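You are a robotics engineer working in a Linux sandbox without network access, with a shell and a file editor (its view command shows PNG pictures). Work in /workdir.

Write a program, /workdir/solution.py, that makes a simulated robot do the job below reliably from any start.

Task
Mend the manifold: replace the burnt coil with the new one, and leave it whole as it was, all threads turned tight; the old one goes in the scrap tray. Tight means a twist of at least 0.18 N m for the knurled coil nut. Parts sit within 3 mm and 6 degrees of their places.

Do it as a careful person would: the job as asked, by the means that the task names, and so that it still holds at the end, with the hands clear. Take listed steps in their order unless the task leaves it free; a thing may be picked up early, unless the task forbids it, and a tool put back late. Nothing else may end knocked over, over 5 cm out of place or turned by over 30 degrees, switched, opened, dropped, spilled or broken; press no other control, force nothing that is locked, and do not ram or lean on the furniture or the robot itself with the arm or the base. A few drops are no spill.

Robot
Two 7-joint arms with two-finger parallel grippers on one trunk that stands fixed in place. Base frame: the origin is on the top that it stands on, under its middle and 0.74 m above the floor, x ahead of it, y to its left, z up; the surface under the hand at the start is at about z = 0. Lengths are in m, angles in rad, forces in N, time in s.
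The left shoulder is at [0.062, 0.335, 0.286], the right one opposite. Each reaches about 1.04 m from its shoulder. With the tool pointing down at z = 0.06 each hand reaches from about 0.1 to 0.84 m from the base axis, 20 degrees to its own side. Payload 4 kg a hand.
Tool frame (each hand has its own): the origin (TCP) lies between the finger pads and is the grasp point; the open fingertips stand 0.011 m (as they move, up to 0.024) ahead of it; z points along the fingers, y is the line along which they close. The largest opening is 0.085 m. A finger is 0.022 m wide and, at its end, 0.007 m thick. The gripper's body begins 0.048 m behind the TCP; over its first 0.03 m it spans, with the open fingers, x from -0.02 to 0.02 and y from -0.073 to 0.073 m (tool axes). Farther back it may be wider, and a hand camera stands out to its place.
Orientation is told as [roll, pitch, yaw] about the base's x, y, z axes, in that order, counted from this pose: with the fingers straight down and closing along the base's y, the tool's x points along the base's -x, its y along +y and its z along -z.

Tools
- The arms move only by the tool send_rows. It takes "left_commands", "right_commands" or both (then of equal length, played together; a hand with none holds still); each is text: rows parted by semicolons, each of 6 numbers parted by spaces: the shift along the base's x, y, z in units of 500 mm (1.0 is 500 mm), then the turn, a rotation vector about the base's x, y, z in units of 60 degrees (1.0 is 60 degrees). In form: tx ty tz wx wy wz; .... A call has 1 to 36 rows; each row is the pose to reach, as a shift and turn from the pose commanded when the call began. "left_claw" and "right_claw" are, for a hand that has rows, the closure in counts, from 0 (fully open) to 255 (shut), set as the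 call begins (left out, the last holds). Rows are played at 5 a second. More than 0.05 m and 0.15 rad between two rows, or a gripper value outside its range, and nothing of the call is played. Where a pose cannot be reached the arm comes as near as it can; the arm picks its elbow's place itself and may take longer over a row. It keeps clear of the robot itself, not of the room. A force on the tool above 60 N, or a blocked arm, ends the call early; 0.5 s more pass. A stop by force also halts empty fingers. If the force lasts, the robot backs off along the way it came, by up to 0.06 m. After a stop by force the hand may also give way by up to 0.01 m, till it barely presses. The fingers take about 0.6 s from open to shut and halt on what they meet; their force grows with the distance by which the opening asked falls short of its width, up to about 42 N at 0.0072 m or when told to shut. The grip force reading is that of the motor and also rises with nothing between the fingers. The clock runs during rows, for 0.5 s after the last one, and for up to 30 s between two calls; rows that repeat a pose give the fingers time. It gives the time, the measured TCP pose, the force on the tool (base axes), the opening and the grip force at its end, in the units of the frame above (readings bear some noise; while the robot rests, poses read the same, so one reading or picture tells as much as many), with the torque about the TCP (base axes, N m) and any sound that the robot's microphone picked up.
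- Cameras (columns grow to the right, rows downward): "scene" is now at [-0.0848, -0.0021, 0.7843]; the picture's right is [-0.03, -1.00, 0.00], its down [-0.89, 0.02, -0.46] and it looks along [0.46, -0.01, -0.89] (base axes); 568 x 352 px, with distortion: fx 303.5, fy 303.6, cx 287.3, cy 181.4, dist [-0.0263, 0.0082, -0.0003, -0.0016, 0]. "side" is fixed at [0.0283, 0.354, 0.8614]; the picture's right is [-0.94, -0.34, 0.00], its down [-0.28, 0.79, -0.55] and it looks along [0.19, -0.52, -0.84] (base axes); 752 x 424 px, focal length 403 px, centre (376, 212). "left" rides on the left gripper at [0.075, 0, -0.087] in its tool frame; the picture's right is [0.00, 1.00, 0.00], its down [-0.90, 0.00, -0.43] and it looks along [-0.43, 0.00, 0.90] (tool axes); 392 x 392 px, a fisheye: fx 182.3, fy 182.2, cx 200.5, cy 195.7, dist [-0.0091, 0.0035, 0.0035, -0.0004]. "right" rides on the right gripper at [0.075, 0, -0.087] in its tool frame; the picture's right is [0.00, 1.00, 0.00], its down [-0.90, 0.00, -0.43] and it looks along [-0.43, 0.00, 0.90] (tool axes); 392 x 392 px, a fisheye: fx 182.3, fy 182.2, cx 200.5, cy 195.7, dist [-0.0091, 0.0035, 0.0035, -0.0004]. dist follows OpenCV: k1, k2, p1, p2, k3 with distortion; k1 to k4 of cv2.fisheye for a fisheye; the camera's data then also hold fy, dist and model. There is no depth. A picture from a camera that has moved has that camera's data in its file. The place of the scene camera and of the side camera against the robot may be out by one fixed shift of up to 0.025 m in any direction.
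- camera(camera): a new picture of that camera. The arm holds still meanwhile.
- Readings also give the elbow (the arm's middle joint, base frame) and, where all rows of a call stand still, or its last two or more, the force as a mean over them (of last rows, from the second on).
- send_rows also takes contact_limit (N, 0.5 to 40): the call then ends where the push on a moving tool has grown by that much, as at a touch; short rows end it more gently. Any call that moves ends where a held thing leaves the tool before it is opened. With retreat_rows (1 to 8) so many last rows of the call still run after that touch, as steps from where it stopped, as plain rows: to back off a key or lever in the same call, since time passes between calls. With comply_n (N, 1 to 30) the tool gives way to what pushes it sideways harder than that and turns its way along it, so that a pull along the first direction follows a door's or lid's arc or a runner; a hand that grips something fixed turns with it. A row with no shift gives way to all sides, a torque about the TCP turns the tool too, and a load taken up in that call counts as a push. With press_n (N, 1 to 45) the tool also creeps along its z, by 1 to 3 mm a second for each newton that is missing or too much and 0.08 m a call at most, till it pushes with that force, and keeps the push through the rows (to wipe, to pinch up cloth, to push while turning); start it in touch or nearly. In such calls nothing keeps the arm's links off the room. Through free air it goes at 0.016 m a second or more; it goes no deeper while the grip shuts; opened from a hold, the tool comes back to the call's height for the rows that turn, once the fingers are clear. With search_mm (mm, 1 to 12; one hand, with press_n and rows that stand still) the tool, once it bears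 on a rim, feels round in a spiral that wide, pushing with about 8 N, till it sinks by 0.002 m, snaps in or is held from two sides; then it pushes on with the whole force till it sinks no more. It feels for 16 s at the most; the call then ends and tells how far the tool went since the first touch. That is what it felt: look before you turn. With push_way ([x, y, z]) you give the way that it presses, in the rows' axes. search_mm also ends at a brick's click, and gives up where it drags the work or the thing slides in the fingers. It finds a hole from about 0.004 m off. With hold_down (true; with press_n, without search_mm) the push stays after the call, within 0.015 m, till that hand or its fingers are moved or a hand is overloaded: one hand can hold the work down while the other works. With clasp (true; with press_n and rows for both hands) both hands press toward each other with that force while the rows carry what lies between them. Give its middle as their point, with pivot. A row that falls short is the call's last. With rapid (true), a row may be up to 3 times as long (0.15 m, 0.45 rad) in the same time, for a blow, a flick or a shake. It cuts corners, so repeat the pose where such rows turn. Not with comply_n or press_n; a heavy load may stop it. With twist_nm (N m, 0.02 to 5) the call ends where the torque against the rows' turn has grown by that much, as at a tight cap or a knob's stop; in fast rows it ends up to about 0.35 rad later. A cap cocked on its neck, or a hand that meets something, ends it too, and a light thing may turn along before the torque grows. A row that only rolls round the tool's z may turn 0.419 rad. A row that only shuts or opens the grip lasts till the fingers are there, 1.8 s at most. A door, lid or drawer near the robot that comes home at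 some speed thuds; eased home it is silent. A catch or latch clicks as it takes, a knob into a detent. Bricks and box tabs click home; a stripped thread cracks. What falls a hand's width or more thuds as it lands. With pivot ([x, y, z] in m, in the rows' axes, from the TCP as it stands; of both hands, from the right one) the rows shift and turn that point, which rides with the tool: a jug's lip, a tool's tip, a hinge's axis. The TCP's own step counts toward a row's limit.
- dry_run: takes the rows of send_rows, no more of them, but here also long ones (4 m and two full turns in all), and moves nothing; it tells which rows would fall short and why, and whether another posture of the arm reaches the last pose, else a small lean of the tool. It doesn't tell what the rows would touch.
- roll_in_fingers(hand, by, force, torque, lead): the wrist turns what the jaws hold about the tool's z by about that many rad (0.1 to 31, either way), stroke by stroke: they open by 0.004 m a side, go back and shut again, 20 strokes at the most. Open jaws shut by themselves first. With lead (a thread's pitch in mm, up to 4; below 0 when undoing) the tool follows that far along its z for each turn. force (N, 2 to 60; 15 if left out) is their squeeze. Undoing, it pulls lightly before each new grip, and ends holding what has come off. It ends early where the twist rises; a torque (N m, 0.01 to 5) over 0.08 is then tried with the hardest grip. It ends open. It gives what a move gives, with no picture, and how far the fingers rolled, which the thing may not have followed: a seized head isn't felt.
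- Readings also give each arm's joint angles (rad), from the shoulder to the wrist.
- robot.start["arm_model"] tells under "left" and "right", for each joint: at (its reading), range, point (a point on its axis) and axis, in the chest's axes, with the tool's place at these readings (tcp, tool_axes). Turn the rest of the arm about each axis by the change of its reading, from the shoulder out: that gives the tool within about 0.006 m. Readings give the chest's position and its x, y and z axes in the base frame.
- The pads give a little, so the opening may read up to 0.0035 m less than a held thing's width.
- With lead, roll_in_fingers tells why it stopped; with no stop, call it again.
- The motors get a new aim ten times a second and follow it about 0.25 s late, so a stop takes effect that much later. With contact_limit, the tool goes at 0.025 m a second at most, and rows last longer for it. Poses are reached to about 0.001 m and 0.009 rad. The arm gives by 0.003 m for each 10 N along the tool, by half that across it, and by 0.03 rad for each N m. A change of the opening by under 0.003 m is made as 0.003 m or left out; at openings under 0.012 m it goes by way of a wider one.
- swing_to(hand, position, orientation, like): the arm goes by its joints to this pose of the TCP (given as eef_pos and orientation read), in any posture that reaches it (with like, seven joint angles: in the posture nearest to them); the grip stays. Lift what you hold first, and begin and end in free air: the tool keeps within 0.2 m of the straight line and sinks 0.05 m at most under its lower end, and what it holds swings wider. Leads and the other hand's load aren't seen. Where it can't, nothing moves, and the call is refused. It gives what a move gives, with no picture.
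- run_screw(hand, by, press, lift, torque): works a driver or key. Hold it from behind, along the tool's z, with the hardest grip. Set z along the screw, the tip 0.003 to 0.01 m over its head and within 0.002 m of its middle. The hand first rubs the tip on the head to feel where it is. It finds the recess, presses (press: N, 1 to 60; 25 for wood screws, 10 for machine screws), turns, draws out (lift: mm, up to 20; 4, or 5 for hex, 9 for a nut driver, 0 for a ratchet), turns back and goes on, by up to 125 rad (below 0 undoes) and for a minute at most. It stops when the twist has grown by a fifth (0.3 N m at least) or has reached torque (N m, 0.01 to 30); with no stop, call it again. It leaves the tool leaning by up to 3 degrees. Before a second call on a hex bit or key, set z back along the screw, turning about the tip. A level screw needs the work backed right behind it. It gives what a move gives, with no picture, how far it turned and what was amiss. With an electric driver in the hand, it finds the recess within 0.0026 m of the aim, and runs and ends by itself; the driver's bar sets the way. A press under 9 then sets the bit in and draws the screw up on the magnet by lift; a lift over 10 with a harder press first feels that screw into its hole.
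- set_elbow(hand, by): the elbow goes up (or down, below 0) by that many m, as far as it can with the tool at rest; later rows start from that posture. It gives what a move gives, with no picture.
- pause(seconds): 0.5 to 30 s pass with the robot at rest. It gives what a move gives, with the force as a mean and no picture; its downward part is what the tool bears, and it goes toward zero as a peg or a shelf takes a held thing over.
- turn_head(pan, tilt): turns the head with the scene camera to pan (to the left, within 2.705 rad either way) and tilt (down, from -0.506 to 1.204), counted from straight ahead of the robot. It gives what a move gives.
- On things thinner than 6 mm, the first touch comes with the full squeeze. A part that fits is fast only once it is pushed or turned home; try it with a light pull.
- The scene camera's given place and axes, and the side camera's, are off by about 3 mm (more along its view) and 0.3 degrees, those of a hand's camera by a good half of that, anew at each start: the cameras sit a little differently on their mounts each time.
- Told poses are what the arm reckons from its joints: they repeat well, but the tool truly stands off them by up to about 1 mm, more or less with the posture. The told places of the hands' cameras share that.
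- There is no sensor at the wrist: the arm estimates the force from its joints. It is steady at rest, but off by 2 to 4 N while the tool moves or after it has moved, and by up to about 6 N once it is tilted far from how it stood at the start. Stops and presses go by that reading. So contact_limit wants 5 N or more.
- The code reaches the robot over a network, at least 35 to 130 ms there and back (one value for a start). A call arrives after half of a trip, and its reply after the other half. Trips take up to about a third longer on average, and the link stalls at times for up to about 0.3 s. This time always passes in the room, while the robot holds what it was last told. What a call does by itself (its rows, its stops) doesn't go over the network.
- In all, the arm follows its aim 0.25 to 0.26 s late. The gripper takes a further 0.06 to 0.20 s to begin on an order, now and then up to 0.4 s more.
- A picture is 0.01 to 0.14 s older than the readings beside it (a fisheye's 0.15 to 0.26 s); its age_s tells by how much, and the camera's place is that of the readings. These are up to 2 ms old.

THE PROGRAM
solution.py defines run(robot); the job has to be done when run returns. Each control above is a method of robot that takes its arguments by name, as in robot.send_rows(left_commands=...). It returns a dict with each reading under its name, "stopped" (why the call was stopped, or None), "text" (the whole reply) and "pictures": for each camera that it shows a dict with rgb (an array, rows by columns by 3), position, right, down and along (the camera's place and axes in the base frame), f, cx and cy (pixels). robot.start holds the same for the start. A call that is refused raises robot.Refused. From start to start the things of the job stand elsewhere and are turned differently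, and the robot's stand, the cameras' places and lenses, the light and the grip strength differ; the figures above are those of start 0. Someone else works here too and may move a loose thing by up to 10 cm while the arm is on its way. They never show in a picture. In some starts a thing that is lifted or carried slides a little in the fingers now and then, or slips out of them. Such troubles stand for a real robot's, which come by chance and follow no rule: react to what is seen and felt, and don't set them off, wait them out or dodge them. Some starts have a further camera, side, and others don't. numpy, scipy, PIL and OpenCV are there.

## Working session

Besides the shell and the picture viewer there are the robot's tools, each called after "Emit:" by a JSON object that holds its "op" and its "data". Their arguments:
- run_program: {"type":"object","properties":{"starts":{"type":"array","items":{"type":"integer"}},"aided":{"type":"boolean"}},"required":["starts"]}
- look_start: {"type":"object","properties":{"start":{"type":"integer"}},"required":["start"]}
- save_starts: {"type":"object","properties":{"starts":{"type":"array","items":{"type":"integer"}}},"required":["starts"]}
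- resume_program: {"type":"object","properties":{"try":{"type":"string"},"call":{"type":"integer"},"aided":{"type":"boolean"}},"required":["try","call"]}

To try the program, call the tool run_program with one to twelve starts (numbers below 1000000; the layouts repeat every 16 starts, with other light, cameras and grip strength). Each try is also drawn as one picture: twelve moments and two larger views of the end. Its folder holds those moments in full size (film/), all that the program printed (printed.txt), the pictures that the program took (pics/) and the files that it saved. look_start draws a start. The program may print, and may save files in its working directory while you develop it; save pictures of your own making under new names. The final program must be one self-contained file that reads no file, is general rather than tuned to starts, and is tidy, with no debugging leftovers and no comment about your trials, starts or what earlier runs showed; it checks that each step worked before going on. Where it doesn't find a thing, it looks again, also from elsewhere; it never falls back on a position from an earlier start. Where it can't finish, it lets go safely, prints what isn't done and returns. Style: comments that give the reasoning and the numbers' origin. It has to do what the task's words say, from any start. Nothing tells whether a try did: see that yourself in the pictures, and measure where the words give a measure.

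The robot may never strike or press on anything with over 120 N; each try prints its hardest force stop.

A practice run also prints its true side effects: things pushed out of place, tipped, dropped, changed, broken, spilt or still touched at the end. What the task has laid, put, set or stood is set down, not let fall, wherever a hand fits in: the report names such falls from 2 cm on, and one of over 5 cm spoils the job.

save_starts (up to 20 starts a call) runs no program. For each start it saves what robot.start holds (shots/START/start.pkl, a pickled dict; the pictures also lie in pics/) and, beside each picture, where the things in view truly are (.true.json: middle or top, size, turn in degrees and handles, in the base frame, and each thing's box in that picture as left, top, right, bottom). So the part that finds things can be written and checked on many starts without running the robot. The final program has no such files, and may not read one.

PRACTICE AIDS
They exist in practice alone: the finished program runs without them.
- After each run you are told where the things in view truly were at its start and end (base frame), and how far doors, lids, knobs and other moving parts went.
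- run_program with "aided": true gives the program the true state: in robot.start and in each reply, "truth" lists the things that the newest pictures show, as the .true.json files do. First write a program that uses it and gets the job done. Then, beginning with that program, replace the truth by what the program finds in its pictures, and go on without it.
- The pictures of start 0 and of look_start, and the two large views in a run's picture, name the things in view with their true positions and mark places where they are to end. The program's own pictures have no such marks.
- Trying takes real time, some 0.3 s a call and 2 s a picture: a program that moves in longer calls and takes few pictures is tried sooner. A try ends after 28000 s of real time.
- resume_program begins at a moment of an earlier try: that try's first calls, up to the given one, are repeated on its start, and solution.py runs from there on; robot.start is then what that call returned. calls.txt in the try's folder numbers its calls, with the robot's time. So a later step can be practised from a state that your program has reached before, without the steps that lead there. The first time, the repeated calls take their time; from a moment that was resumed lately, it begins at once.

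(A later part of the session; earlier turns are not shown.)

```bash
cd /workdir; cat src/a_head.py src/b_models.py src/d_things.py
```

```text
import functools
import itertools
import re
from collections import namedtuple

import cv2
import numpy as np
from numpy.linalg import inv, norm
from scipy import ndimage
from scipy.spatial.transform import Rotation

# ---------------------------------------------------------------- geometry
# Poses are 4 x 4 matrices in the base frame.

MM = 1e-3
X, Y, Z = np.eye(3)
TOOL_DOWN = np.diag([-1.0, 1.0, -1.0])  # the tool's axes at roll = pitch = yaw = 0


def rot(vector):
    return Rotation.from_rotvec(vector).as_matrix()


def rotvec(matrix):
    return Rotation.from_matrix(matrix).as_rotvec()


def wrap(angle):
    return (angle + np.pi) % (2 * np.pi) - np.pi


def heading(angle):
    return np.array([np.cos(angle), np.sin(angle), 0.0])


def pose(place=(0, 0, 0), axes=np.eye(3)):
    matrix = np.eye(4)
    matrix[:3, :3], matrix[:3, 3] = axes, place
    return matrix


def placed(at, points):
    return points @ at[:3, :3].T + at[:3, 3]


def shifted(at, by):
    return pose(by) @ at


def turned(at, by):
    """The pose turned about its own origin by a rotation vector in base axes."""
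    return pose(at[:3, 3], rot(by) @ at[:3, :3])


def swung(at, place, angle):
    """The pose turned about the vertical through a place."""
    return pose(place, rot(Z * angle)) @ shifted(at, -place)


def apart(a, b):
    """Distance and angle between two poses."""
    return norm(a[:3, 3] - b[:3, 3]), norm(rotvec(a[:3, :3] @ b[:3, :3].T))


def righting(axis):
    """The smallest turn that makes `axis` point up."""
    about = np.cross(axis, Z)
    return about / max(norm(about), 1e-9) * np.arctan2(norm(about), axis[2])


def tool(place, yaw, lean=(0, 0, 0)):
    """A tool pose: fingers down, turned by `yaw`, then tipped by the rotation vector `lean`."""
    return pose(place, rot(lean) @ rot(Z * yaw) @ TOOL_DOWN)


def yaw_and_lean(at):
    lean = -righting(-at[:3, 2])
    level = rot(-lean) @ at[:3, :3] @ TOOL_DOWN
    return np.arctan2(level[1, 0], level[0, 0]), lean


# ---------------------------------------------------------------- shapes
# Sizes are in mm, measured in close pictures of the things.


class Solid:
    """A convex prism: a polygon across `axis`, drawn out over `span`."""

    def __init__(self, polygon, axis, span, paint, smooth=False):
        def spatial(flat, along):
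            return np.roll(np.column_stack([np.full(len(flat), along), flat]), axis, 1)

        polygon = np.array(polygon, float)
        low, high = (spatial(polygon, end) * MM for end in span)
        step = np.roll(polygon, -1, 0) - polygon
        sides = spatial(step[:, ::-1] * [1, -1] / norm(step, axis=1)[:, None], 0.0)
        cap = np.eye(3)[axis]
        self.paint = paint
        self.corners = np.vstack([low, high])
        self.normals = np.vstack([sides, -cap, cap])
        self.offsets = (self.normals @ self.corners.T).max(1)
        # An edge is its two ends and, on a round side, the two faces that meet in it:
        # there it shows only where it is the outline.
        self.edges = []
        for i in range(len(polygon)):
            faces = (sides[i - 1], sides[i]) if smooth else (0 * cap, 0 * cap)
            self.edges += [(low[i], high[i], *faces)]
            self.edges += [(ring[i - 1], ring[i], 0 * cap, 0 * cap) for ring in (low, high)]


def box(x, y, z, paint=None):
    (x0, x1), (y0, y1) = sorted(x), sorted(y)
    return Solid([(x0, y0), (x1, y0), (x1, y1), (x0, y1)], 2, sorted(z), paint)


def rod(middle, radius, axis, span, paint=None):
    angles = np.arange(16) * np.pi / 8
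    ring = radius * 1.01 * np.column_stack([np.cos(angles), np.sin(angles)])  # 1.01: same area
    return Solid(middle + ring, axis, sorted(span), paint, smooth=True)


def both(half, middle=0.0):
    return middle - half, middle + half


class Shape:
    """Solids that move together, with points along their edges for matching pictures."""

    def __init__(self, solids, spacing=1.5 * MM):
        self.solids, self.paints = solids, [s.paint for s in solids]
        self.corners = np.vstack([s.corners for s in solids])
        self.normals = np.vstack([s.normals for s in solids])
        # Shrunk by a hair, so that no solid hides its own edges.
        self.offsets = np.concatenate([s.offsets for s in solids]) - 0.02 * MM
        self.first = np.cumsum([0] + [len(s.normals) for s in solids[:-1]])
        rows = []
        for a, b, *faces in (edge for s in solids for edge in s.edges):
            count = round(norm(b - a) / spacing)
            rows += [(a + (b - a) * (k + 0.5) / count, (b - a) / count, *faces) for k in range(count)]
        self.points, self.steps, *self.faces = np.array(rows).transpose(1, 0, 2)

    def cast(self, at, eye, targets):
        """Where the rays from `eye` first meet the shape (1 is at the target), and in which solid."""
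        rate = (targets - eye) @ at[:3, :3] @ self.normals.T + 1e-12
        way = (self.offsets - self.normals @ placed(inv(at), eye)) / rate
        enter = np.maximum.reduceat(np.where(rate < 0, way, 0), self.first, -1)
        leave = np.minimum.reduceat(np.where(rate > 0, way, np.inf), self.first, -1)
        enter[enter >= leave] = np.inf
        return enter.min(-1), enter.argmin(-1)

    def distance(self, at, points):
        """How far the points stay outside the shape, at the least."""
        points = placed(inv(at), points)
        near = np.all((points > self.corners.min(0) - 0.02) & (points < self.corners.max(0) + 0.02), axis=1)
        return np.maximum.reduceat(points[near] @ self.normals.T - self.offsets, self.first, -1).min(initial=0.02)

    def foot(self, at):
        return placed(at, self.corners)[:, 2].min()


# The parts have their origin on the bore at half height, z up the stem, y to the manifold's back.
def coil_solids(band, body, x=0.0, z=0.0):
    solids = [box(both(16.5, x), both(12.1), both(17.4, z), band),
              box(both(9.6, x), (-21, -16.8), (z + 1.2, z + 12.1), body)]  # the plug
    for side in (-1, 1):
        solids += [box(both(14.8, x), (side * 12.1, side * 16.8), both(15.1, z), body),
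                   box(both(0.5, x + side * 6.1), (-28, -21), (z + 4.4, z + 10.2), "pin"),
                   rod((x, 0), 4.7, 2, (z + side * 17.4, z + side * 17.5), "black")]
    return solids


def nut_solids(x=0.0, z=0.0):
    return [rod((x, 0), 12.8, 2, both(6, z), "white"),
            rod((x, 0), 3.6, 2, (z + 6, z + 6.1), "bore"),
            rod((x, 0), 3.6, 2, (z - 6, z - 6.1), "bore")]


def elbow_solids(x=0.0, z=0.0):
    return [rod((x, 0), 7.8, 2, (z - 9.8, z + 8.7), "green"),
            rod((z + 5.2, x), 3.5, 1, (0, 21.6), "green"),  # the spout
            rod((x, 0), 3.4, 2, (z - 9.8, z - 9.9), "black")]


# The manifold's origin is under its middle. The blue coil's stack is at +x and never changes.
STEM = 42
COIL_SEAT, NUT_SEAT, ELBOW_SEAT, STEM_TOP = 60, 83.7, 103.3, 104


def manifold_solids():
    return [box(both(88), both(52), (0, 10), "grey"),
            box(both(64), both(13.6), (10, 34.5), "brass"),
            box(both(66), (17.6, 20.9), (10, 53.2), "wall"),
            rod((0, 22), 3.6, 0, both(80.9), "brass"),
            rod((22, 0), 8.3, 1, (-20, 0), "brass"),
            rod((22, 0), 3.2, 1, (-31.3, 0), "brass"),
            rod((-STEM, 0), 4.3, 2, (34.5, 87.4), "wall"),
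            rod((-STEM, 0), 2.8, 2, (87.4, STEM_TOP), "brass"),
            *coil_solids("steel", "blue", STEM, COIL_SEAT),
            *nut_solids(STEM, NUT_SEAT), *elbow_solids(STEM, ELBOW_SEAT)]


TRAY_FLOOR = 4


def tray_solids():
    return ([box(both(62), both(52), (0, TRAY_FLOOR), "red")]
            + [box((s * 62, s * 65), both(55), (0, 30), "red") for s in (-1, 1)]
            + [box(both(62), (s * 52, s * 55), (0, 30), "red") for s in (-1, 1)])


def fingertip(opening):
    """How far the fingertips stand ahead of the TCP: they ride on 57 mm links."""
    return np.sqrt(0.0571 ** 2 - (opening / 2 - 0.0049) ** 2) - 0.032


def hand_solids(opening):
    """The gripper in its tool frame: pads, finger backs, links and body."""
    half, tip = opening / 2 / MM, fingertip(opening) / MM
    solids = [box(both(20), both(45), (-78, -48)), rod((0, 0), 46, 2, (-150, -78))]
    for side in (-1, 1):
        solids += [box(both(11), (side * half, side * (half + 8)), (tip - 40, tip)),
                   box(both(11), (side * (half + 8), side * (half + 17)), (tip - 45, tip - 12)),
                   box(both(20), (side * (half + 2), side * (half / 4 + 62)), (-78, tip - 40))]
    return solids


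CAMERA, CAMERA_AXIS = np.array([[0.075, 0, -0.087], [-0.43, 0, 0.9]])  # in the tool's frame


@functools.cache
def hand_outline(opening):
    """Points all over the gripper, its camera and the wrist behind them."""
    body, flange, *fingers = hand_solids(opening)
    camera, wrist = box((40, 100), both(22), (-125, -72)), rod((0, 0), 48, 2, (-360, -150))
    shapes = Shape([body, flange, camera, wrist], 8 * MM), Shape(fingers, 3 * MM)
    return np.vstack([points for shape in shapes for points in (shape.corners, shape.points)])


# ---------------------------------------------------------------- things

FACES = [np.eye(3), rot(X * np.pi)] + [rot(axis * np.pi / 2) for axis in (X, -X, Y, -Y)]
FLIPS = [pose(axes=rot(axis * np.pi)) for axis in (X, Y, Z)]
# A part that rests half on an 8 mm board or plate is tipped by about 22 degrees.
TIPS = [np.eye(3)] + [rot(axis * 0.38) for axis in (X, -X, Y, -Y)]
# Expected errors of a rough pose: shifts, then turns.
LEVEL = np.array([5 * MM, 5 * MM, 2 * MM, 0, 0, 0.1])
FREE = np.array([5 * MM, 5 * MM, 5 * MM, 0.25, 0.25, 0.25])


# A way to hold a part: the tool's pose in the part's frame, the jaws' width on it and how much wider
# they come. With a `home` grip the hand points down the bore, as it must on the stem.
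GAP = 0.016
HOVER = 0.045  # the hand comes in, and backs out, along its own axis by this much
Grip = namedtuple("Grip", "at width home gap", defaults=(False, GAP))
# Where jaws can close on a part: direction, middle and width (mm), and the hand's angles about that direction.
Span = namedtuple("Span", "across middle width angles", defaults=[np.arange(24) * np.pi / 12])


def cheapest_first(choices):
    return [choice for _, choice in sorted(choices, key=lambda entry: entry[0])]


def yaws(count):
    return [rot(Z * angle) for angle in np.arange(count) * 2 * np.pi / count]


def lattice(radius, step, heights=(0.0,)):
    span = np.arange(-radius, radius + step / 2, step)
    return np.array(list(itertools.product(span, span, heights)))


def tilt(at):
    return np.arccos(np.clip(at[2, 2], -1, 1))


def levelled(at):
    """The pose tipped onto the face that is most nearly down."""
    up = at[:3, abs(at[2, :3]).argmax()]
    return turned(at, righting(up * np.sign(up[2])))


class Thing:
    """Something that stands level on the table, with its origin at its foot.

    It is sought by a patch of one paint: `mark` is that patch's middle and `size` its width, in mm.
    """

    def __init__(self, name, solids, paint, mark, size, spacing=2.5):
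        self.name, self.shape = name, Shape(solids, spacing * MM)
        self.paint, self.mark, self.size = paint, np.array(mark) * MM, size * MM
        self.at = None  # its pose, while that is known
        self.sure = False  # whether that pose goes back to a close look
        self.last = np.array([0.2, 0.0, 0.0])  # where it was last; at first, the middle of the reach
        self.leads = []  # rough poses that remain to be looked at closely

    def lose(self):
        if self.at is not None:
            self.last = self.at[:3, 3]
        self.at, self.sure, self.leads = None, False, []

    def attitudes(self):
        return [pose(-yaw @ self.mark, yaw) for yaw in yaws(24)]

    def sightings(self, views, screens, where):
        """Rough poses from distant views: the best matches, and those nearest its last place, first."""
        found = []
        for place in patches(views, self.paint, self.size, self.mark[2], where):
            poses = [shifted(at, place) for at in self.attitudes()]
            at = search(self.shape, poses, lattice(0.03, 0.003), views, screens, keep=1)[0]
            at = fit(self.shape, at, views, LEVEL, screens, reaches=(2, 1.5, 1))
            total, share = score(self.shape, at, views, screens)
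            if share > 0.15:
                found.append((-total * share * np.exp(-norm((at[:3, 3] - self.last)[:2]) / 0.3), at))
        return cheapest_first(found)

    def match(self, guess, views, screens):
        """The best pose within 24 mm and 0.45 rad of the guess, tipped as that is, and its score per unit."""
        poses = [turned(guess, Z * angle) for angle in np.linspace(-0.45, 0.45, 9)]
        near = search(self.shape, poses, lattice(0.024, 0.002), views, screens, keep=1)
        fits = [fit(self.shape, at, views, LEVEL, screens) for at in (guess, *near)]
        at = max(fits, key=lambda at: score(self.shape, at, views, screens)[0])
        return at, score(self.shape, at, views, screens)[1]

    def recognise(self, guess, views, screens):
        """The exact pose from close views, or None if it isn't there."""
        at, share = self.match(guess, views, screens)
        return shifted(at, -Z * at[2, 3]) if share > 0.35 else None


class Part(Thing):
    """A part of the stack on the stem.

    `seat` is the height of its middle there (mm). The first of its `spans` is the one to use on the
    stem, and the fingertips go `reach` (mm) beyond a span's middle. `push` (N) takes it down the stem.
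    """

    def __init__(self, name, solids, paint, seat, spans, reach, push, is_round=False):
        self.half = np.ptp(Shape(solids).corners[:, 2]) / 2
        super().__init__(name, solids, paint, (0, 0, self.half / MM), 40, spacing=1.5)
        self.seat, self.push, self.round = seat * MM, push, is_round
        self.mounted = False  # whether it is on the stem
        self.home = False  # whether the hand has pushed, turned or set it where it belongs
        self.grips = []
        for across, middle, width, angles in spans:
            for sign, angle in itertools.product((1, -1), angles):
                ahead = rot(across * angle) @ (Y if across[2] else -Z)
                axes = np.column_stack([np.cross(sign * across, ahead), sign * across, ahead])
                place = np.array(middle) * MM - ahead * (fingertip(width * MM) - reach * MM)
                home = width == spans[0].width and abs(ahead[2]) > 0.99
                self.grips.append(Grip(pose(place, axes), width * MM, home))

    def attitudes(self):
        return [pose(axes=yaw @ face) for face in FACES[::2] for yaw in yaws(16)]

    def recognise(self, guess, views, screens):
        at, share = self.match(guess, views, screens)
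        if not self.sure or share < 0.42 or apart(at, guess)[0] > 0.008:
            at = self.tumbled(guess, views, screens)
        if not self.round:
            at = self.right_way_round(at, views, screens)
        # The true parts score 0.35 to 0.9 per unit, knobs and other look-alikes up to 0.25.
        total, share = score(self.shape, at, views, screens)
        return at if share > 0.3 and total > 30 else None

    def right_way_round(self, at, views, screens):
        """A coil is nearly a cube. Its plug makes 5 to 20 % of the score, and chance up to 3 %."""
        flips = [fit(self.shape, at @ flip, views, LEVEL, screens, reaches=(2, 1.5, 1, 1)) for flip in FLIPS]
        return max([at, *flips], key=lambda p: score(self.shape, p, views, screens)[0] * (1.03 if p is at else 1))

    def tumbled(self, guess, views, screens):
        """The best pose near the guess, whichever way up."""
        shape = self.shape
        poses = [pose(guess[:3, 3], yaw @ tip @ face) for face in FACES for tip in TIPS for yaw in yaws(24)]
        found = search(shape, poses, lattice(0.018, 0.002, np.arange(-0.014, 0.04, 0.002)), views, screens, keep=8)
        fits = [fit(shape, at, views, FREE, screens) for at in (guess, *found)]
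        fits += [fit(shape, levelled(at), views, LEVEL, screens, reaches=(2, 1.5, 1, 1)) for at in fits]
        if self.round:  # it looks alike both ways up, so it counts as upright unless known not to be
            up = guess[:3, 2] if self.sure else Z
            fits = [at @ FLIPS[0] if at[:3, 2] @ up < 0 else at for at in fits]

        def merit(at):
            # Of poses that look much alike, the level, the upright and the expected one are likelier.
            shift, turn = apart(at, guess)
            likely = [apart(at, levelled(at))[1] < 1e-3, tilt(at) < 0.5, shift < 0.004 and turn < 0.3]
            return score(shape, at, views, screens)[0] * (1 + 0.06 * sum(likely)) * (shape.foot(at) > -0.005)

        return max(fits, key=merit)


class Room:
    """How high things stand on the table."""

    CLUTTER = 0.04  # for what isn't bare table, nor tall, nor known
    TALL = 0.28  # the leaflet on its stand is 0.265 high

    def __init__(self, things):
        self.things = things
        self.bare = np.zeros(GRID.shape[:2], bool)
        self.tall = np.full(self.bare.shape, self.TALL)

    def survey(self, views):
        self.bare = np.any([bare_table(view) for view in views], 0)
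        self.tall[:] = 0
        # Beyond the robot's own columns and the known things, what hides a patch 0.2 m wide counts
        # as tall. The leaflet leans away from the robot, by 1 in 1.6; 1 in 2 leaves a margin.
        unknown = ~self.bare & (GRID[..., 0] > 0.12) & (self.heights(0.016, clutter=False) == 0)
        hidden = cv2.morphologyEx(np.uint8(unknown), cv2.MORPH_OPEN, disc(0.1)) > 0
        rows = np.arange(len(hidden))[:, None]
        depth = (rows - np.maximum.accumulate(np.where(hidden, 0, rows))) * CELL
        self.tall = np.minimum(2 * depth, self.TALL)

    def screens(self, *without):
        return [(thing.shape, thing.at) for thing in self.things if thing.at is not None and thing not in without]

    def heights(self, margin, without=None, clutter=True):
        heights = np.maximum(self.tall, self.CLUTTER * ~self.bare * clutter)
        for shape, at in self.screens(without):
            for solid in shape.solids:
                corners = placed(at, solid.corners)
                outline = cv2.convexHull(np.int32(np.column_stack(cells(corners)[::-1])))
                block = cv2.fillConvexPoly(np.zeros_like(heights), outline, corners[:, 2].max())
                heights = np.maximum(heights, block)
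        return cv2.dilate(heights, disc(margin))

    def space(self, part, at, grip):
        """By how much the hand clears all but the part: shut on it at that pose, and open on its way there."""
        shut, open_ = (hand_outline(round(grip.width + gap, 3)) for gap in (0, grip.gap))
        points = np.vstack([shut, *(open_ - Z * back for back in np.linspace(0, HOVER, 4))])
        return min([clearance(self.tall, at, points) + 0.004]
                   + [shape.distance(there, placed(at, points)) for shape, there in self.screens(part)])


def cells(points):
    index = np.rint((points - GRID[0, 0]) / CELL).astype(int)
    return tuple(index[..., k].clip(0, GRID.shape[k] - 1) for k in (0, 1))


def clearance(heights, at, points):
    points = placed(at, points)
    return (points[:, 2] - heights[cells(points)]).min()
```

```bash
cd /workdir; cat src/c_vision.py src/e_arm.py
```

```text
# ---------------------------------------------------------------- seeing

# The table in 4 mm cells, as far as the arms work on it.
CELL = 0.004
GRID = np.stack(np.meshgrid(np.arange(-0.12, 0.64, CELL), np.arange(-0.85, 0.85, CELL), [0.0],
                            indexing="ij"), -1)[:, :, 0]

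# Colours as log ratios to the table around them, which takes out light and colour cast:
# mean and spread of brightness, red over green and blue over green.
PAINTS = {
    "table": ((0, 0, -0.005), (0.15, 0.025, 0.035)),
    "black": ((-1.5, 0.08, 0.03), (0.65, 0.1, 0.15)),
    "burnt": ((-1.7, 0.36, -0.1), (0.5, 0.16, 0.16)),
    "steel": ((-0.25, 0.11, -0.13), (0.45, 0.06, 0.1)),
    "white": ((-0.15, 0.09, -0.015), (0.4, 0.033, 0.037)),
    "bore": ((-0.9, 0.11, -0.03), (0.55, 0.1, 0.16)),
    "green": ((-0.9, -0.55, -0.31), (0.43, 0.22, 0.14)),
    "blue": ((-0.95, -0.17, 0.53), (0.43, 0.2, 0.23)),
    "brass": ((-0.55, 0.27, -0.65), (0.48, 0.09, 0.23)),
    "pin": ((-0.7, 0.16, -0.19), (0.6, 0.13, 0.22)),
    "grey": ((-0.07, 0.075, 0.055), (0.25, 0.025, 0.035)),
    "wall": ((-0.9, 0.08, 0.06), (0.65, 0.1, 0.16)),
    "red": ((-0.9, 1.0, 0.05), (0.6, 0.37, 0.09)),
}
SLOTS = 8  # edge directions told apart


def unshaded(tone):
    """Shade is warmer than direct light, so colour goes with brightness: take that out."""
    return tone - np.float32([0, -0.06, 0.13]) * tone[..., :1].clip(-1, 0.5)


def blur(image, sigma):
    return cv2.GaussianBlur(image, (0, 0), sigma)


def sample(image, pixels):
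    pixels = pixels.astype(np.float32)
    return cv2.remap(image, pixels[..., 0], pixels[..., 1], cv2.INTER_LINEAR)


class View:
    """A picture with its camera, and the things known to stand in the way."""

    def __init__(self, picture, screens=(), trim=np.zeros(6)):
        self.picture, self.screens = picture, list(screens)
        self.aim(trim)
        rgb = picture["rgb"].astype(np.float32)
        smooth = blur(rgb, 0.6)
        gain = np.sqrt(150 / (blur(rgb, 3).mean(-1, keepdims=True) + 10))  # edges are fainter in the dark
        self.slopes = [cv2.Sobel(smooth, -1, *order, ksize=1) / 2 * gain for order in ((1, 0), (0, 1))]
        self.tone = self.relative_tone(rgb)
        self.evidence = self.weigh()

    def aim(self, trim):
        """Place the camera; `trim` is its shift and turn on its mount, in its own axes."""
        axes = np.column_stack([self.picture[key] for key in ("right", "down", "along")])
        # Calibrated against touch, the pictures are taken from 1.3 mm higher and pitched by 0.007 rad.
        self.eye = self.picture["position"] + axes @ trim[:3] + Z * 1.3 * MM
        self.axes = axes @ rot(trim[3:] + X * 0.007)

    def project(self, points):
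        """Pixels by the fisheye model. Its centre counts from a pixel's corner, arrays from the middle."""
        camera = self.picture
        x, y, z = np.moveaxis((points - self.eye) @ self.axes, -1, 0)
        off = np.hypot(x, y) + 1e-12
        angle = np.arctan2(off, z)
        scale = angle * np.polyval([*camera["dist"][3::-1], 1], angle ** 2) / off
        return np.stack([camera["cx"] + camera["f"] * x * scale,
                         camera["cy"] + camera["fy"] * y * scale], -1) - 0.5

    def sees(self, points, screens=(), among=True):
        radius = len(self.picture["rgb"]) / 2  # of the round picture, whose rim is dark
        clear = (norm(self.project(points) - radius, axis=-1) < radius - 10) & among
        for shape, at in [*self.screens, *screens]:
            clear[clear] = shape.cast(at, self.eye, points[clear])[0] > 1
        return clear

    def relative_tone(self, rgb):
        """Colours against the table's, which is the commonest bright one in front of the robot."""
        r, g, b = np.moveaxis(np.log(rgb + 10), -1, 0)
        tone = np.dstack([(r + g + b) / 3, r - g, b - g])
        smooth = blur(tone, 1.5)
        near = GRID[(abs(GRID[..., 0] - 0.15) < 0.17) & (norm((GRID - self.eye)[..., :2], axis=-1) < 0.5)]
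        seen = sample(smooth, self.project(near)[:, None])[:, 0]
        seen = seen[seen[:, 0] > np.log(70)]
        steps = np.linspace(-0.5, 0.5, 101)
        counts = blur(np.histogram2d(seen[:, 1], seen[:, 2], [steps, steps])[0], 1.5)
        hue = steps[list(np.unravel_index(counts.argmax(), counts.shape))] + 0.005
        table = ((norm(smooth[..., 1:] - hue, axis=-1) < 0.05) & (smooth[..., 0] > np.log(60))).astype(float)
        weight = blur(table, 15)
        light = blur(table * tone[..., 0], 15) + 0.02 * np.median(seen[:, 0] if len(seen) else 5)
        return (tone - np.dstack([light / (weight + 0.02), *(np.full_like(light, h) for h in hue)])).astype(np.float32)

    def weigh(self):
        """Per pixel: how much it speaks for an edge of each direction, and for each paint."""
        layers = []
        size = norm(np.stack(self.slopes), axis=(0, -1))
        for angle in np.arange(SLOTS) * np.pi / SLOTS:
            across = norm(self.slopes[0] * np.cos(angle) + self.slopes[1] * np.sin(angle), axis=-1)
            strength = np.maximum(2 * across ** 2 - size ** 2, 0)  # nil beyond 45 degrees off
            layers.append(1.5 * strength / (strength + 15 ** 2) - 0.4)
        # Any colour may turn up on a thing (glare, blur) or in the background.
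        stray = 0.3
        tone = unshaded(self.tone)
        density = [np.exp(-0.5 * (((tone - mean) / spread) ** 2).sum(-1)) / (15.7 * spread.prod())
                   for mean, spread in np.float32(list(PAINTS.values()))]
        background = 0.5 * density[0] + 0.5 * np.mean(density, 0) + stray
        layers += [np.clip(np.log((d + stray) / background) / 2, -1, 1) for d in density]
        return np.stack(layers, -1, dtype=np.float16)

    def edges(self, shape, at, screens=()):
        """The shape's visible edge points: places, pixels, normals and lengths in the picture."""
        sight = placed(inv(at), self.eye) - shape.points
        keep = np.prod([(sight * face).sum(1) for face in shape.faces], 0) <= 0
        points, steps = placed(at, shape.points[keep]), shape.steps[keep] @ at[:3, :3].T
        keep = (shape.cast(at, self.eye, points)[0] > 0.998) & self.sees(points, screens)
        points, steps = points[keep], steps[keep]
        pixels = self.project(points)
        along = (self.project(points + steps / 10) - pixels) * 10
        lengths = norm(along, axis=1) + 1e-9
        return points, pixels, along[:, ::-1] * [-1, 1] / lengths[:, None], lengths

    def marks(self, shape, at, screens=()):
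        """What the shape would show at this pose: pixels, their evidence layers and weights."""
        _, pixels, normals, lengths = self.edges(shape, at, screens)
        slots = np.rint(np.arctan2(normals[:, 1], normals[:, 0]) / np.pi * SLOTS).astype(int) % SLOTS
        # Paint is sampled by a square net of rays over the shape.
        corners = placed(at, shape.corners)
        ahead = corners.mean(0) - self.eye
        right = np.cross(self.axes[:, 1], ahead)
        frame = np.array([v / norm(v) for v in (right, np.cross(ahead, right), ahead)])
        flat = (corners - self.eye) @ frame.T
        flat = flat[:, :2] / flat[:, 2:]
        mesh = np.sqrt(np.prod(np.ptp(flat, axis=0)) / 300)
        u, v = np.meshgrid(*(np.arange(f.min() + mesh / 2, f.max(), mesh) for f in flat.T))
        rays = np.column_stack([u.ravel(), v.ravel(), np.ones(u.size)]) @ frame
        way, solid = shape.cast(at, self.eye, self.eye + rays)
        hit = np.isfinite(way)
        points = self.eye + rays[hit] * way[hit, None]
        keep = self.sees(points, screens)
        paints = np.array([SLOTS + list(PAINTS).index(p) for p in shape.paints])[solid[hit][keep]]
        area = (mesh * self.picture["f"]) ** 2
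        return (np.vstack([pixels, self.project(points[keep])]), np.r_[slots, paints],
                np.r_[lengths, np.full(len(paints), area / 4)])


def score(shape, at, views, screens=()):
    """The evidence for a pose, in all and per unit of what should show (-1 to 1)."""
    total, weight = 0.0, 1e-6
    for view in views:
        pixels, layers, weights = view.marks(shape, at, screens)
        u, v = np.rint(pixels).astype(int).T
        total += weights @ view.evidence[v, u, layers]
        weight += weights.sum()
    return total, total / weight


def search(shape, poses, shifts, views, screens=(), keep=6):
    """Try every pose at every shift; return the best ones that differ from each other."""
    middle = poses[0][:3, 3]
    totals = np.zeros((len(poses), len(shifts)))
    for view in views:
        # Over so short a way a shift just slides the picture.
        spread = blur(np.float32(view.evidence), 0.8)
        height, width, depth = spread.shape
        slide = np.rint(view.project(middle + shifts) - view.project(middle)).astype(int)
        slides, which = np.unique(slide @ [depth, depth * width], return_inverse=True)
        for total, at in zip(totals, poses):
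            pixels, layers, weights = view.marks(shape, at, screens)
            cells = np.rint(pixels).astype(int) @ [depth, depth * width] + layers
            total += (weights @ spread.take(cells[:, None] + slides, mode="clip"))[which]
    found = []
    for k in np.argsort(-totals.max(1)):
        at = shifted(poses[k], shifts[totals[k].argmax()])
        if all(apart(at, other)[1] > 0.6 for other in found):
            found.append(at)
        if len(found) == keep:
            break
    return found


def patches(views, paint, size, height, where):
    """The places at that height that show most of a paint, `size` apart, best first."""
    points = GRID + Z * height
    layer = SLOTS + list(PAINTS).index(paint)
    total = sum(sample(np.float32(view.evidence[..., layer]), view.project(points)).clip(0)
                * view.sees(points, among=where) for view in views)
    total = blur(total, size / 6 / CELL)
    peaks = (total == ndimage.maximum_filter(total, int(size / CELL))) & (total > 0.02)
    return points[peaks][np.argsort(-total[peaks])]


def disc(radius):
    return cv2.getStructuringElement(cv2.MORPH_ELLIPSE, (2 * int(radius / CELL) + 1,) * 2)


def bare_table(view):
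    """The cells seen to be bare: wide, smooth stretches of the table's colour."""
    tone = blur(sample(view.tone, view.project(GRID)), 1.0)
    hue = norm(unshaded(tone)[..., 1:], axis=-1)  # the table is within 0.04 or so, white paper 0.06 or more off
    rough = norm(np.gradient(tone, axis=(0, 1)), axis=(0, -1))
    smooth = view.sees(GRID, among=(rough < 0.03) & (hue < 0.1) & (tone[..., 0] > -0.8))
    stretches, count = ndimage.label(cv2.morphologyEx(np.uint8(smooth), cv2.MORPH_OPEN, disc(0.012)))
    area = ndimage.sum(hue < 0.04, stretches, np.arange(count + 1)) * CELL ** 2
    return (area > 0.1 ** 2)[stretches] & (stretches > 0)


def nearest_edges(view, pixels, normals, reach):
    """Offset along each normal to the likeliest edge in the picture, and that edge's strength."""
    offsets = np.linspace(-2.5, 2.5, 21) * reach
    line = pixels[:, None] + offsets[:, None] * normals[:, None]
    slope = norm(sum(sample(s, line) * n[:, None, None] for s, n in zip(view.slopes, normals.T)), axis=-1)
    before, here, after = slope[:, :-2], slope[:, 1:-1], slope[:, 2:]
    merit = here * (here >= before) * (here > after) * np.exp(-(offsets[1:-1] / reach) ** 2 / 4.5)
    best = np.arange(len(line)), merit.argmax(1)
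    bend = np.minimum(before - 2 * here + after, -1e-6)
    peak = offsets[1:-1] + np.clip((before - after) / bend / 2, -1, 1) * reach / 4
    return peak[best], np.where(merit[best] > 0, here[best], 0)


def fit(shape, at, views, freedom, screens=(), trim=None, reaches=(3, 2.5, 2, 1.5, 1.2, 1, 1, 1)):
    """Pull the shape's edges onto those in the pictures (robust Gauss-Newton).

    `freedom` is the expected error of the pose: shift along and turn about the base's axes.
    Given `trim`, the mounting of the views' camera is solved for too, in place.
    """
    # A hand camera sits within about 1.5 mm and 0.2 degrees of where it is told to be.
    mounting = np.repeat([1.5 * MM, 0.003], 3) * (trim is not None)
    stiffness = 1 / np.maximum(np.r_[freedom, mounting], 1e-7) ** 2
    change = np.r_[np.zeros(6), np.zeros(6) if trim is None else trim]
    for reach in reaches:
        normal, pull = np.diag(stiffness), -stiffness * change
        for view in views:
            points, pixels, normals, lengths = view.edges(shape, at, screens)
            if not len(points):
                continue
            offsets, strengths = nearest_edges(view, pixels, normals, reach)
            rate = np.column_stack([((view.project(points + 1e-6 * axis) - pixels) * normals).sum(1) / 1e-6
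                                    for axis in (X, Y, Z)])
            jacobian = np.hstack([rate, np.cross(points - at[:3, 3], rate), -rate @ view.axes,
                                  -np.cross(points - view.eye, rate) @ view.axes])
            weights = lengths / 2 * strengths ** 2 / (strengths ** 2 + 15 ** 2) / (1 + (offsets / reach) ** 2) ** 2
            normal += jacobian.T @ (weights[:, None] * jacobian)
            pull += jacobian.T @ (weights * offsets)
        step = np.linalg.solve(normal, pull)
        change += step
        at = turned(shifted(at, step[:3]), step[3:6])
        if trim is not None:
            trim[:] = change[6:]
            for view in views:
                view.aim(trim)
    return at


# ---------------------------------------------------------------- moving


class Setback(Exception):
    """Something went wrong that a fresh look and another try may put right."""


def backed(at, by=HOVER):
    return at @ pose(-Z * by)


def line(stops, step=0.04, turn=0.13):
    """Poses along straight lines through the stops, within a row's limits (0.05 m, 0.15 rad)."""
    poses = []
    for a, b in zip(stops, stops[1:]):
        shift, spin = b[:3, 3] - a[:3, 3], rotvec(b[:3, :3] @ a[:3, :3].T)
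        count = int(np.ceil(max(norm(shift) / step, norm(spin) / turn, 1)))
        poses += [turned(shifted(a, shift * t), spin * t) for t in np.arange(1, count + 1) / count]
    return poses


class Arm:
    """One arm. Rows count from the commanded pose, which no reading tells: it is kept in `aim`."""

    # From the arm's model: upper arm, forearm, wrist joint to TCP, and the shoulder's height.
    UPPER, FORE, WRIST, SHOULDER = 0.421, 0.314, 0.31, 0.286
    # The tool's roll against the arm's plane, short of the last joint's ends.
    ROLL = (0.4, 5.9)

    def __init__(self, robot, side, readings):
        self.robot, self.side, self.readings = robot, side, readings
        self.sign = 1 if side == "left" else -1
        self.base = np.array([0.062, 0.335 * self.sign, 0.0])
        self.aim = self.at
        self.trim = np.zeros(6)
        self.parked = False
        self.hold = None
        self.snapped = False  # whether the last push fit that it heard went in ("snap"), not out ("pop")

    def read(self, key):
        return self.readings[f"{self.side}_{key}"]

    @property
    def at(self):
        return pose(self.read("eef_pos"), Rotation.from_euler("xyz", self.read("orientation")).as_matrix() @ TOOL_DOWN)

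    def call(self, name, **arguments):
        reply = getattr(self.robot, name)(**arguments)
        self.readings.update(reply)
        if sound := re.search(r"heard:.*\b(snap|pop)\b", reply["text"]):
            self.snapped = sound[1] == "snap"
        return reply

    def bearing(self, place):
        x, y, _ = np.moveaxis(place - self.base, -1, 0)
        return np.hypot(x, y), np.arctan2(y, x)

    def strain(self, place):
        """How far a place lies outside the ring that the hand reaches well, pointing down."""
        return np.maximum(0.0, abs(self.bearing(place)[0] - 0.48) - 0.22)

    def wrist(self, at):
        """The wrist's distance, bearing and height from the shoulder, and the tool's roll."""
        place = placed(at, -Z * self.WRIST)
        distance, bearing = self.bearing(place)
        return distance, bearing, place[2] - self.SHOULDER, (yaw_and_lean(at)[0] - bearing) % (2 * np.pi)

    def likely(self, at):
        """A quick first test of reach. Folded to its end, the elbow leaves the wrist 0.243 m from the shoulder."""
        distance, _, height, roll = self.wrist(at)
        return 0.25 < np.hypot(distance, height) < self.UPPER + self.FORE - 0.01 and self.ROLL[0] < roll < self.ROLL[1]

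    def arc(self, stops):
        """Poses through the stops that go round the arm's column and keep the roll off its ends."""
        def polar(at):
            _, bearing, _, roll = self.wrist(at)
            return np.array([*self.bearing(at[:3, 3]), at[2, 3], bearing + roll, *yaw_and_lean(at)[1]])

        poses = [stops[0]]
        for a, b in itertools.pairwise(map(polar, stops)):
            count = int(np.ceil(max(norm((b - a) / [0.04, 0.08, 0.04, 0.125, 0.125, 0.125, 1]), 1)))
            for distance, bearing, height, yaw, *lean in np.linspace(a, b, count + 1)[1:]:
                poses.append(tool(self.base + distance * heading(bearing) + Z * height, yaw, lean))
        return poses

    def rows(self, poses):
        rows, last = [], np.zeros(3)
        for at in poses:
            spin = rotvec(at[:3, :3] @ self.aim[:3, :3].T)
            other = spin * (1 - 2 * np.pi / max(norm(spin), 1e-9))  # the same turn, past half a circle
            last = min(spin, other, key=lambda v: norm(v - last))
            rows.append(" ".join(f"{v:.6f}" for v in (*(at - self.aim)[:3, 3] / 0.5, *last / np.radians(60))))
        return {f"{self.side}_commands": "; ".join(rows)}

    def reachable(self, poses):
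        """How many of the poses are reached in turn, by dry run, and whether the last is out of all reach."""
        picks = np.unique(np.linspace(0, len(poses) - 1, 36).astype(int))
        text = self.robot.dry_run(**self.rows([poses[k] for k in picks]))["text"]
        short = re.search(r"row (\d+)", text)
        return picks[int(short[1]) - 1] if short else len(poses), "no clear posture" in text

    def play(self, poses, **options):
        """Follow the poses. Returns whether a touch or twist that was asked for ended that."""
        for first in range(0, len(poses), 36):
            batch = poses[first:first + 36]
            reply = self.call("send_rows", **self.rows(batch), **options)
            text = reply["text"]
            if "lies on the row's line" in text:
                way = (batch[-1] - self.aim)[:3, 3]
                self.aim = shifted(self.aim, way * ((self.at - self.aim)[:3, 3] @ way) / (way @ way))
            elif reply["stopped"] or "out of reach" in text or "press_n" in options:
                self.aim = self.at
            else:
                self.aim = batch[-1]
            if trouble := re.search("out of reach|the held thing left the tool", text):
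                raise Setback(trouble[0])
            if reply["stopped"]:
                if "asked" in reply["stopped"] or "search_mm" in options:
                    return True
                raise Setback(reply["stopped"])
        return False

    def go(self, *stops, step=0.04, **options):
        return self.play(line([self.aim, *stops], step), **options)

    def go_towards(self, goal, step=0.012, **options):
        """Go straight, as far as the arm lets the hand."""
        path = line([self.aim, goal], step)
        self.play(path[:self.reachable(path)[0]], **options)

    def back_out(self, by=HOVER):
        self.go_towards(backed(self.aim, by))

    def settle(self):
        """Poses are reached to about 1 mm and 0.009 rad; more than that means `aim` has drifted."""
        goal = self.aim
        shift, turn = apart(self.at, goal)
        if shift > 0.0012 or turn > 0.012:
            self.aim = self.at
            self.go(goal)

    def swing(self, distance, bearing):
        """Go high above the table by the joints, which also brings the elbow back to the top."""
        height = 0.42
        rise = height + self.WRIST - self.SHOULDER
        elbow = np.arccos((distance ** 2 + rise ** 2 - self.UPPER ** 2 - self.FORE ** 2) / (2 * self.UPPER * self.FORE))
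        shoulder = np.arctan2(distance, rise) - np.arctan2(self.FORE * np.sin(elbow), self.UPPER + self.FORE * np.cos(elbow))
        place = self.base + distance * heading(bearing) + Z * height
        reply = self.call("swing_to", hand=self.side, position=place.tolist(), orientation=[0.0, 0.0, wrap(bearing + np.pi)],
                          like=[-self.sign * bearing, shoulder, 0.0, elbow, 0.0, np.pi - shoulder - elbow, 0.0])
        self.aim = self.at if reply["stopped"] else tool(place, bearing + np.pi)
        if reply["stopped"]:
            raise Setback(reply["stopped"])

    def raise_elbow(self):
        self.call("set_elbow", hand=self.side, by=0.3)

    def grip(self, opening):
        counts = int(round(np.clip(1 - opening / 0.085, 0, 1) * 255))
        self.play([self.aim] * 3, **{f"{self.side}_claw": counts})

    def look(self):
        self.call("pause", seconds=0.7)  # pictures lag the readings, and the hand takes a moment to rest
        picture = self.robot.camera(camera=self.side)["pictures"][self.side]
        return View(picture, [(Shape(hand_solids(self.read("grip_width")), 0.05), self.at)], self.trim)

    def outline(self):
        """Points all over the hand and what it holds, in the tool's frame."""
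        points = hand_outline(round(self.read("grip_width"), 3))
        return np.vstack([points, placed(self.hold.at, self.hold.part.shape.corners)]) if self.hold else points
```

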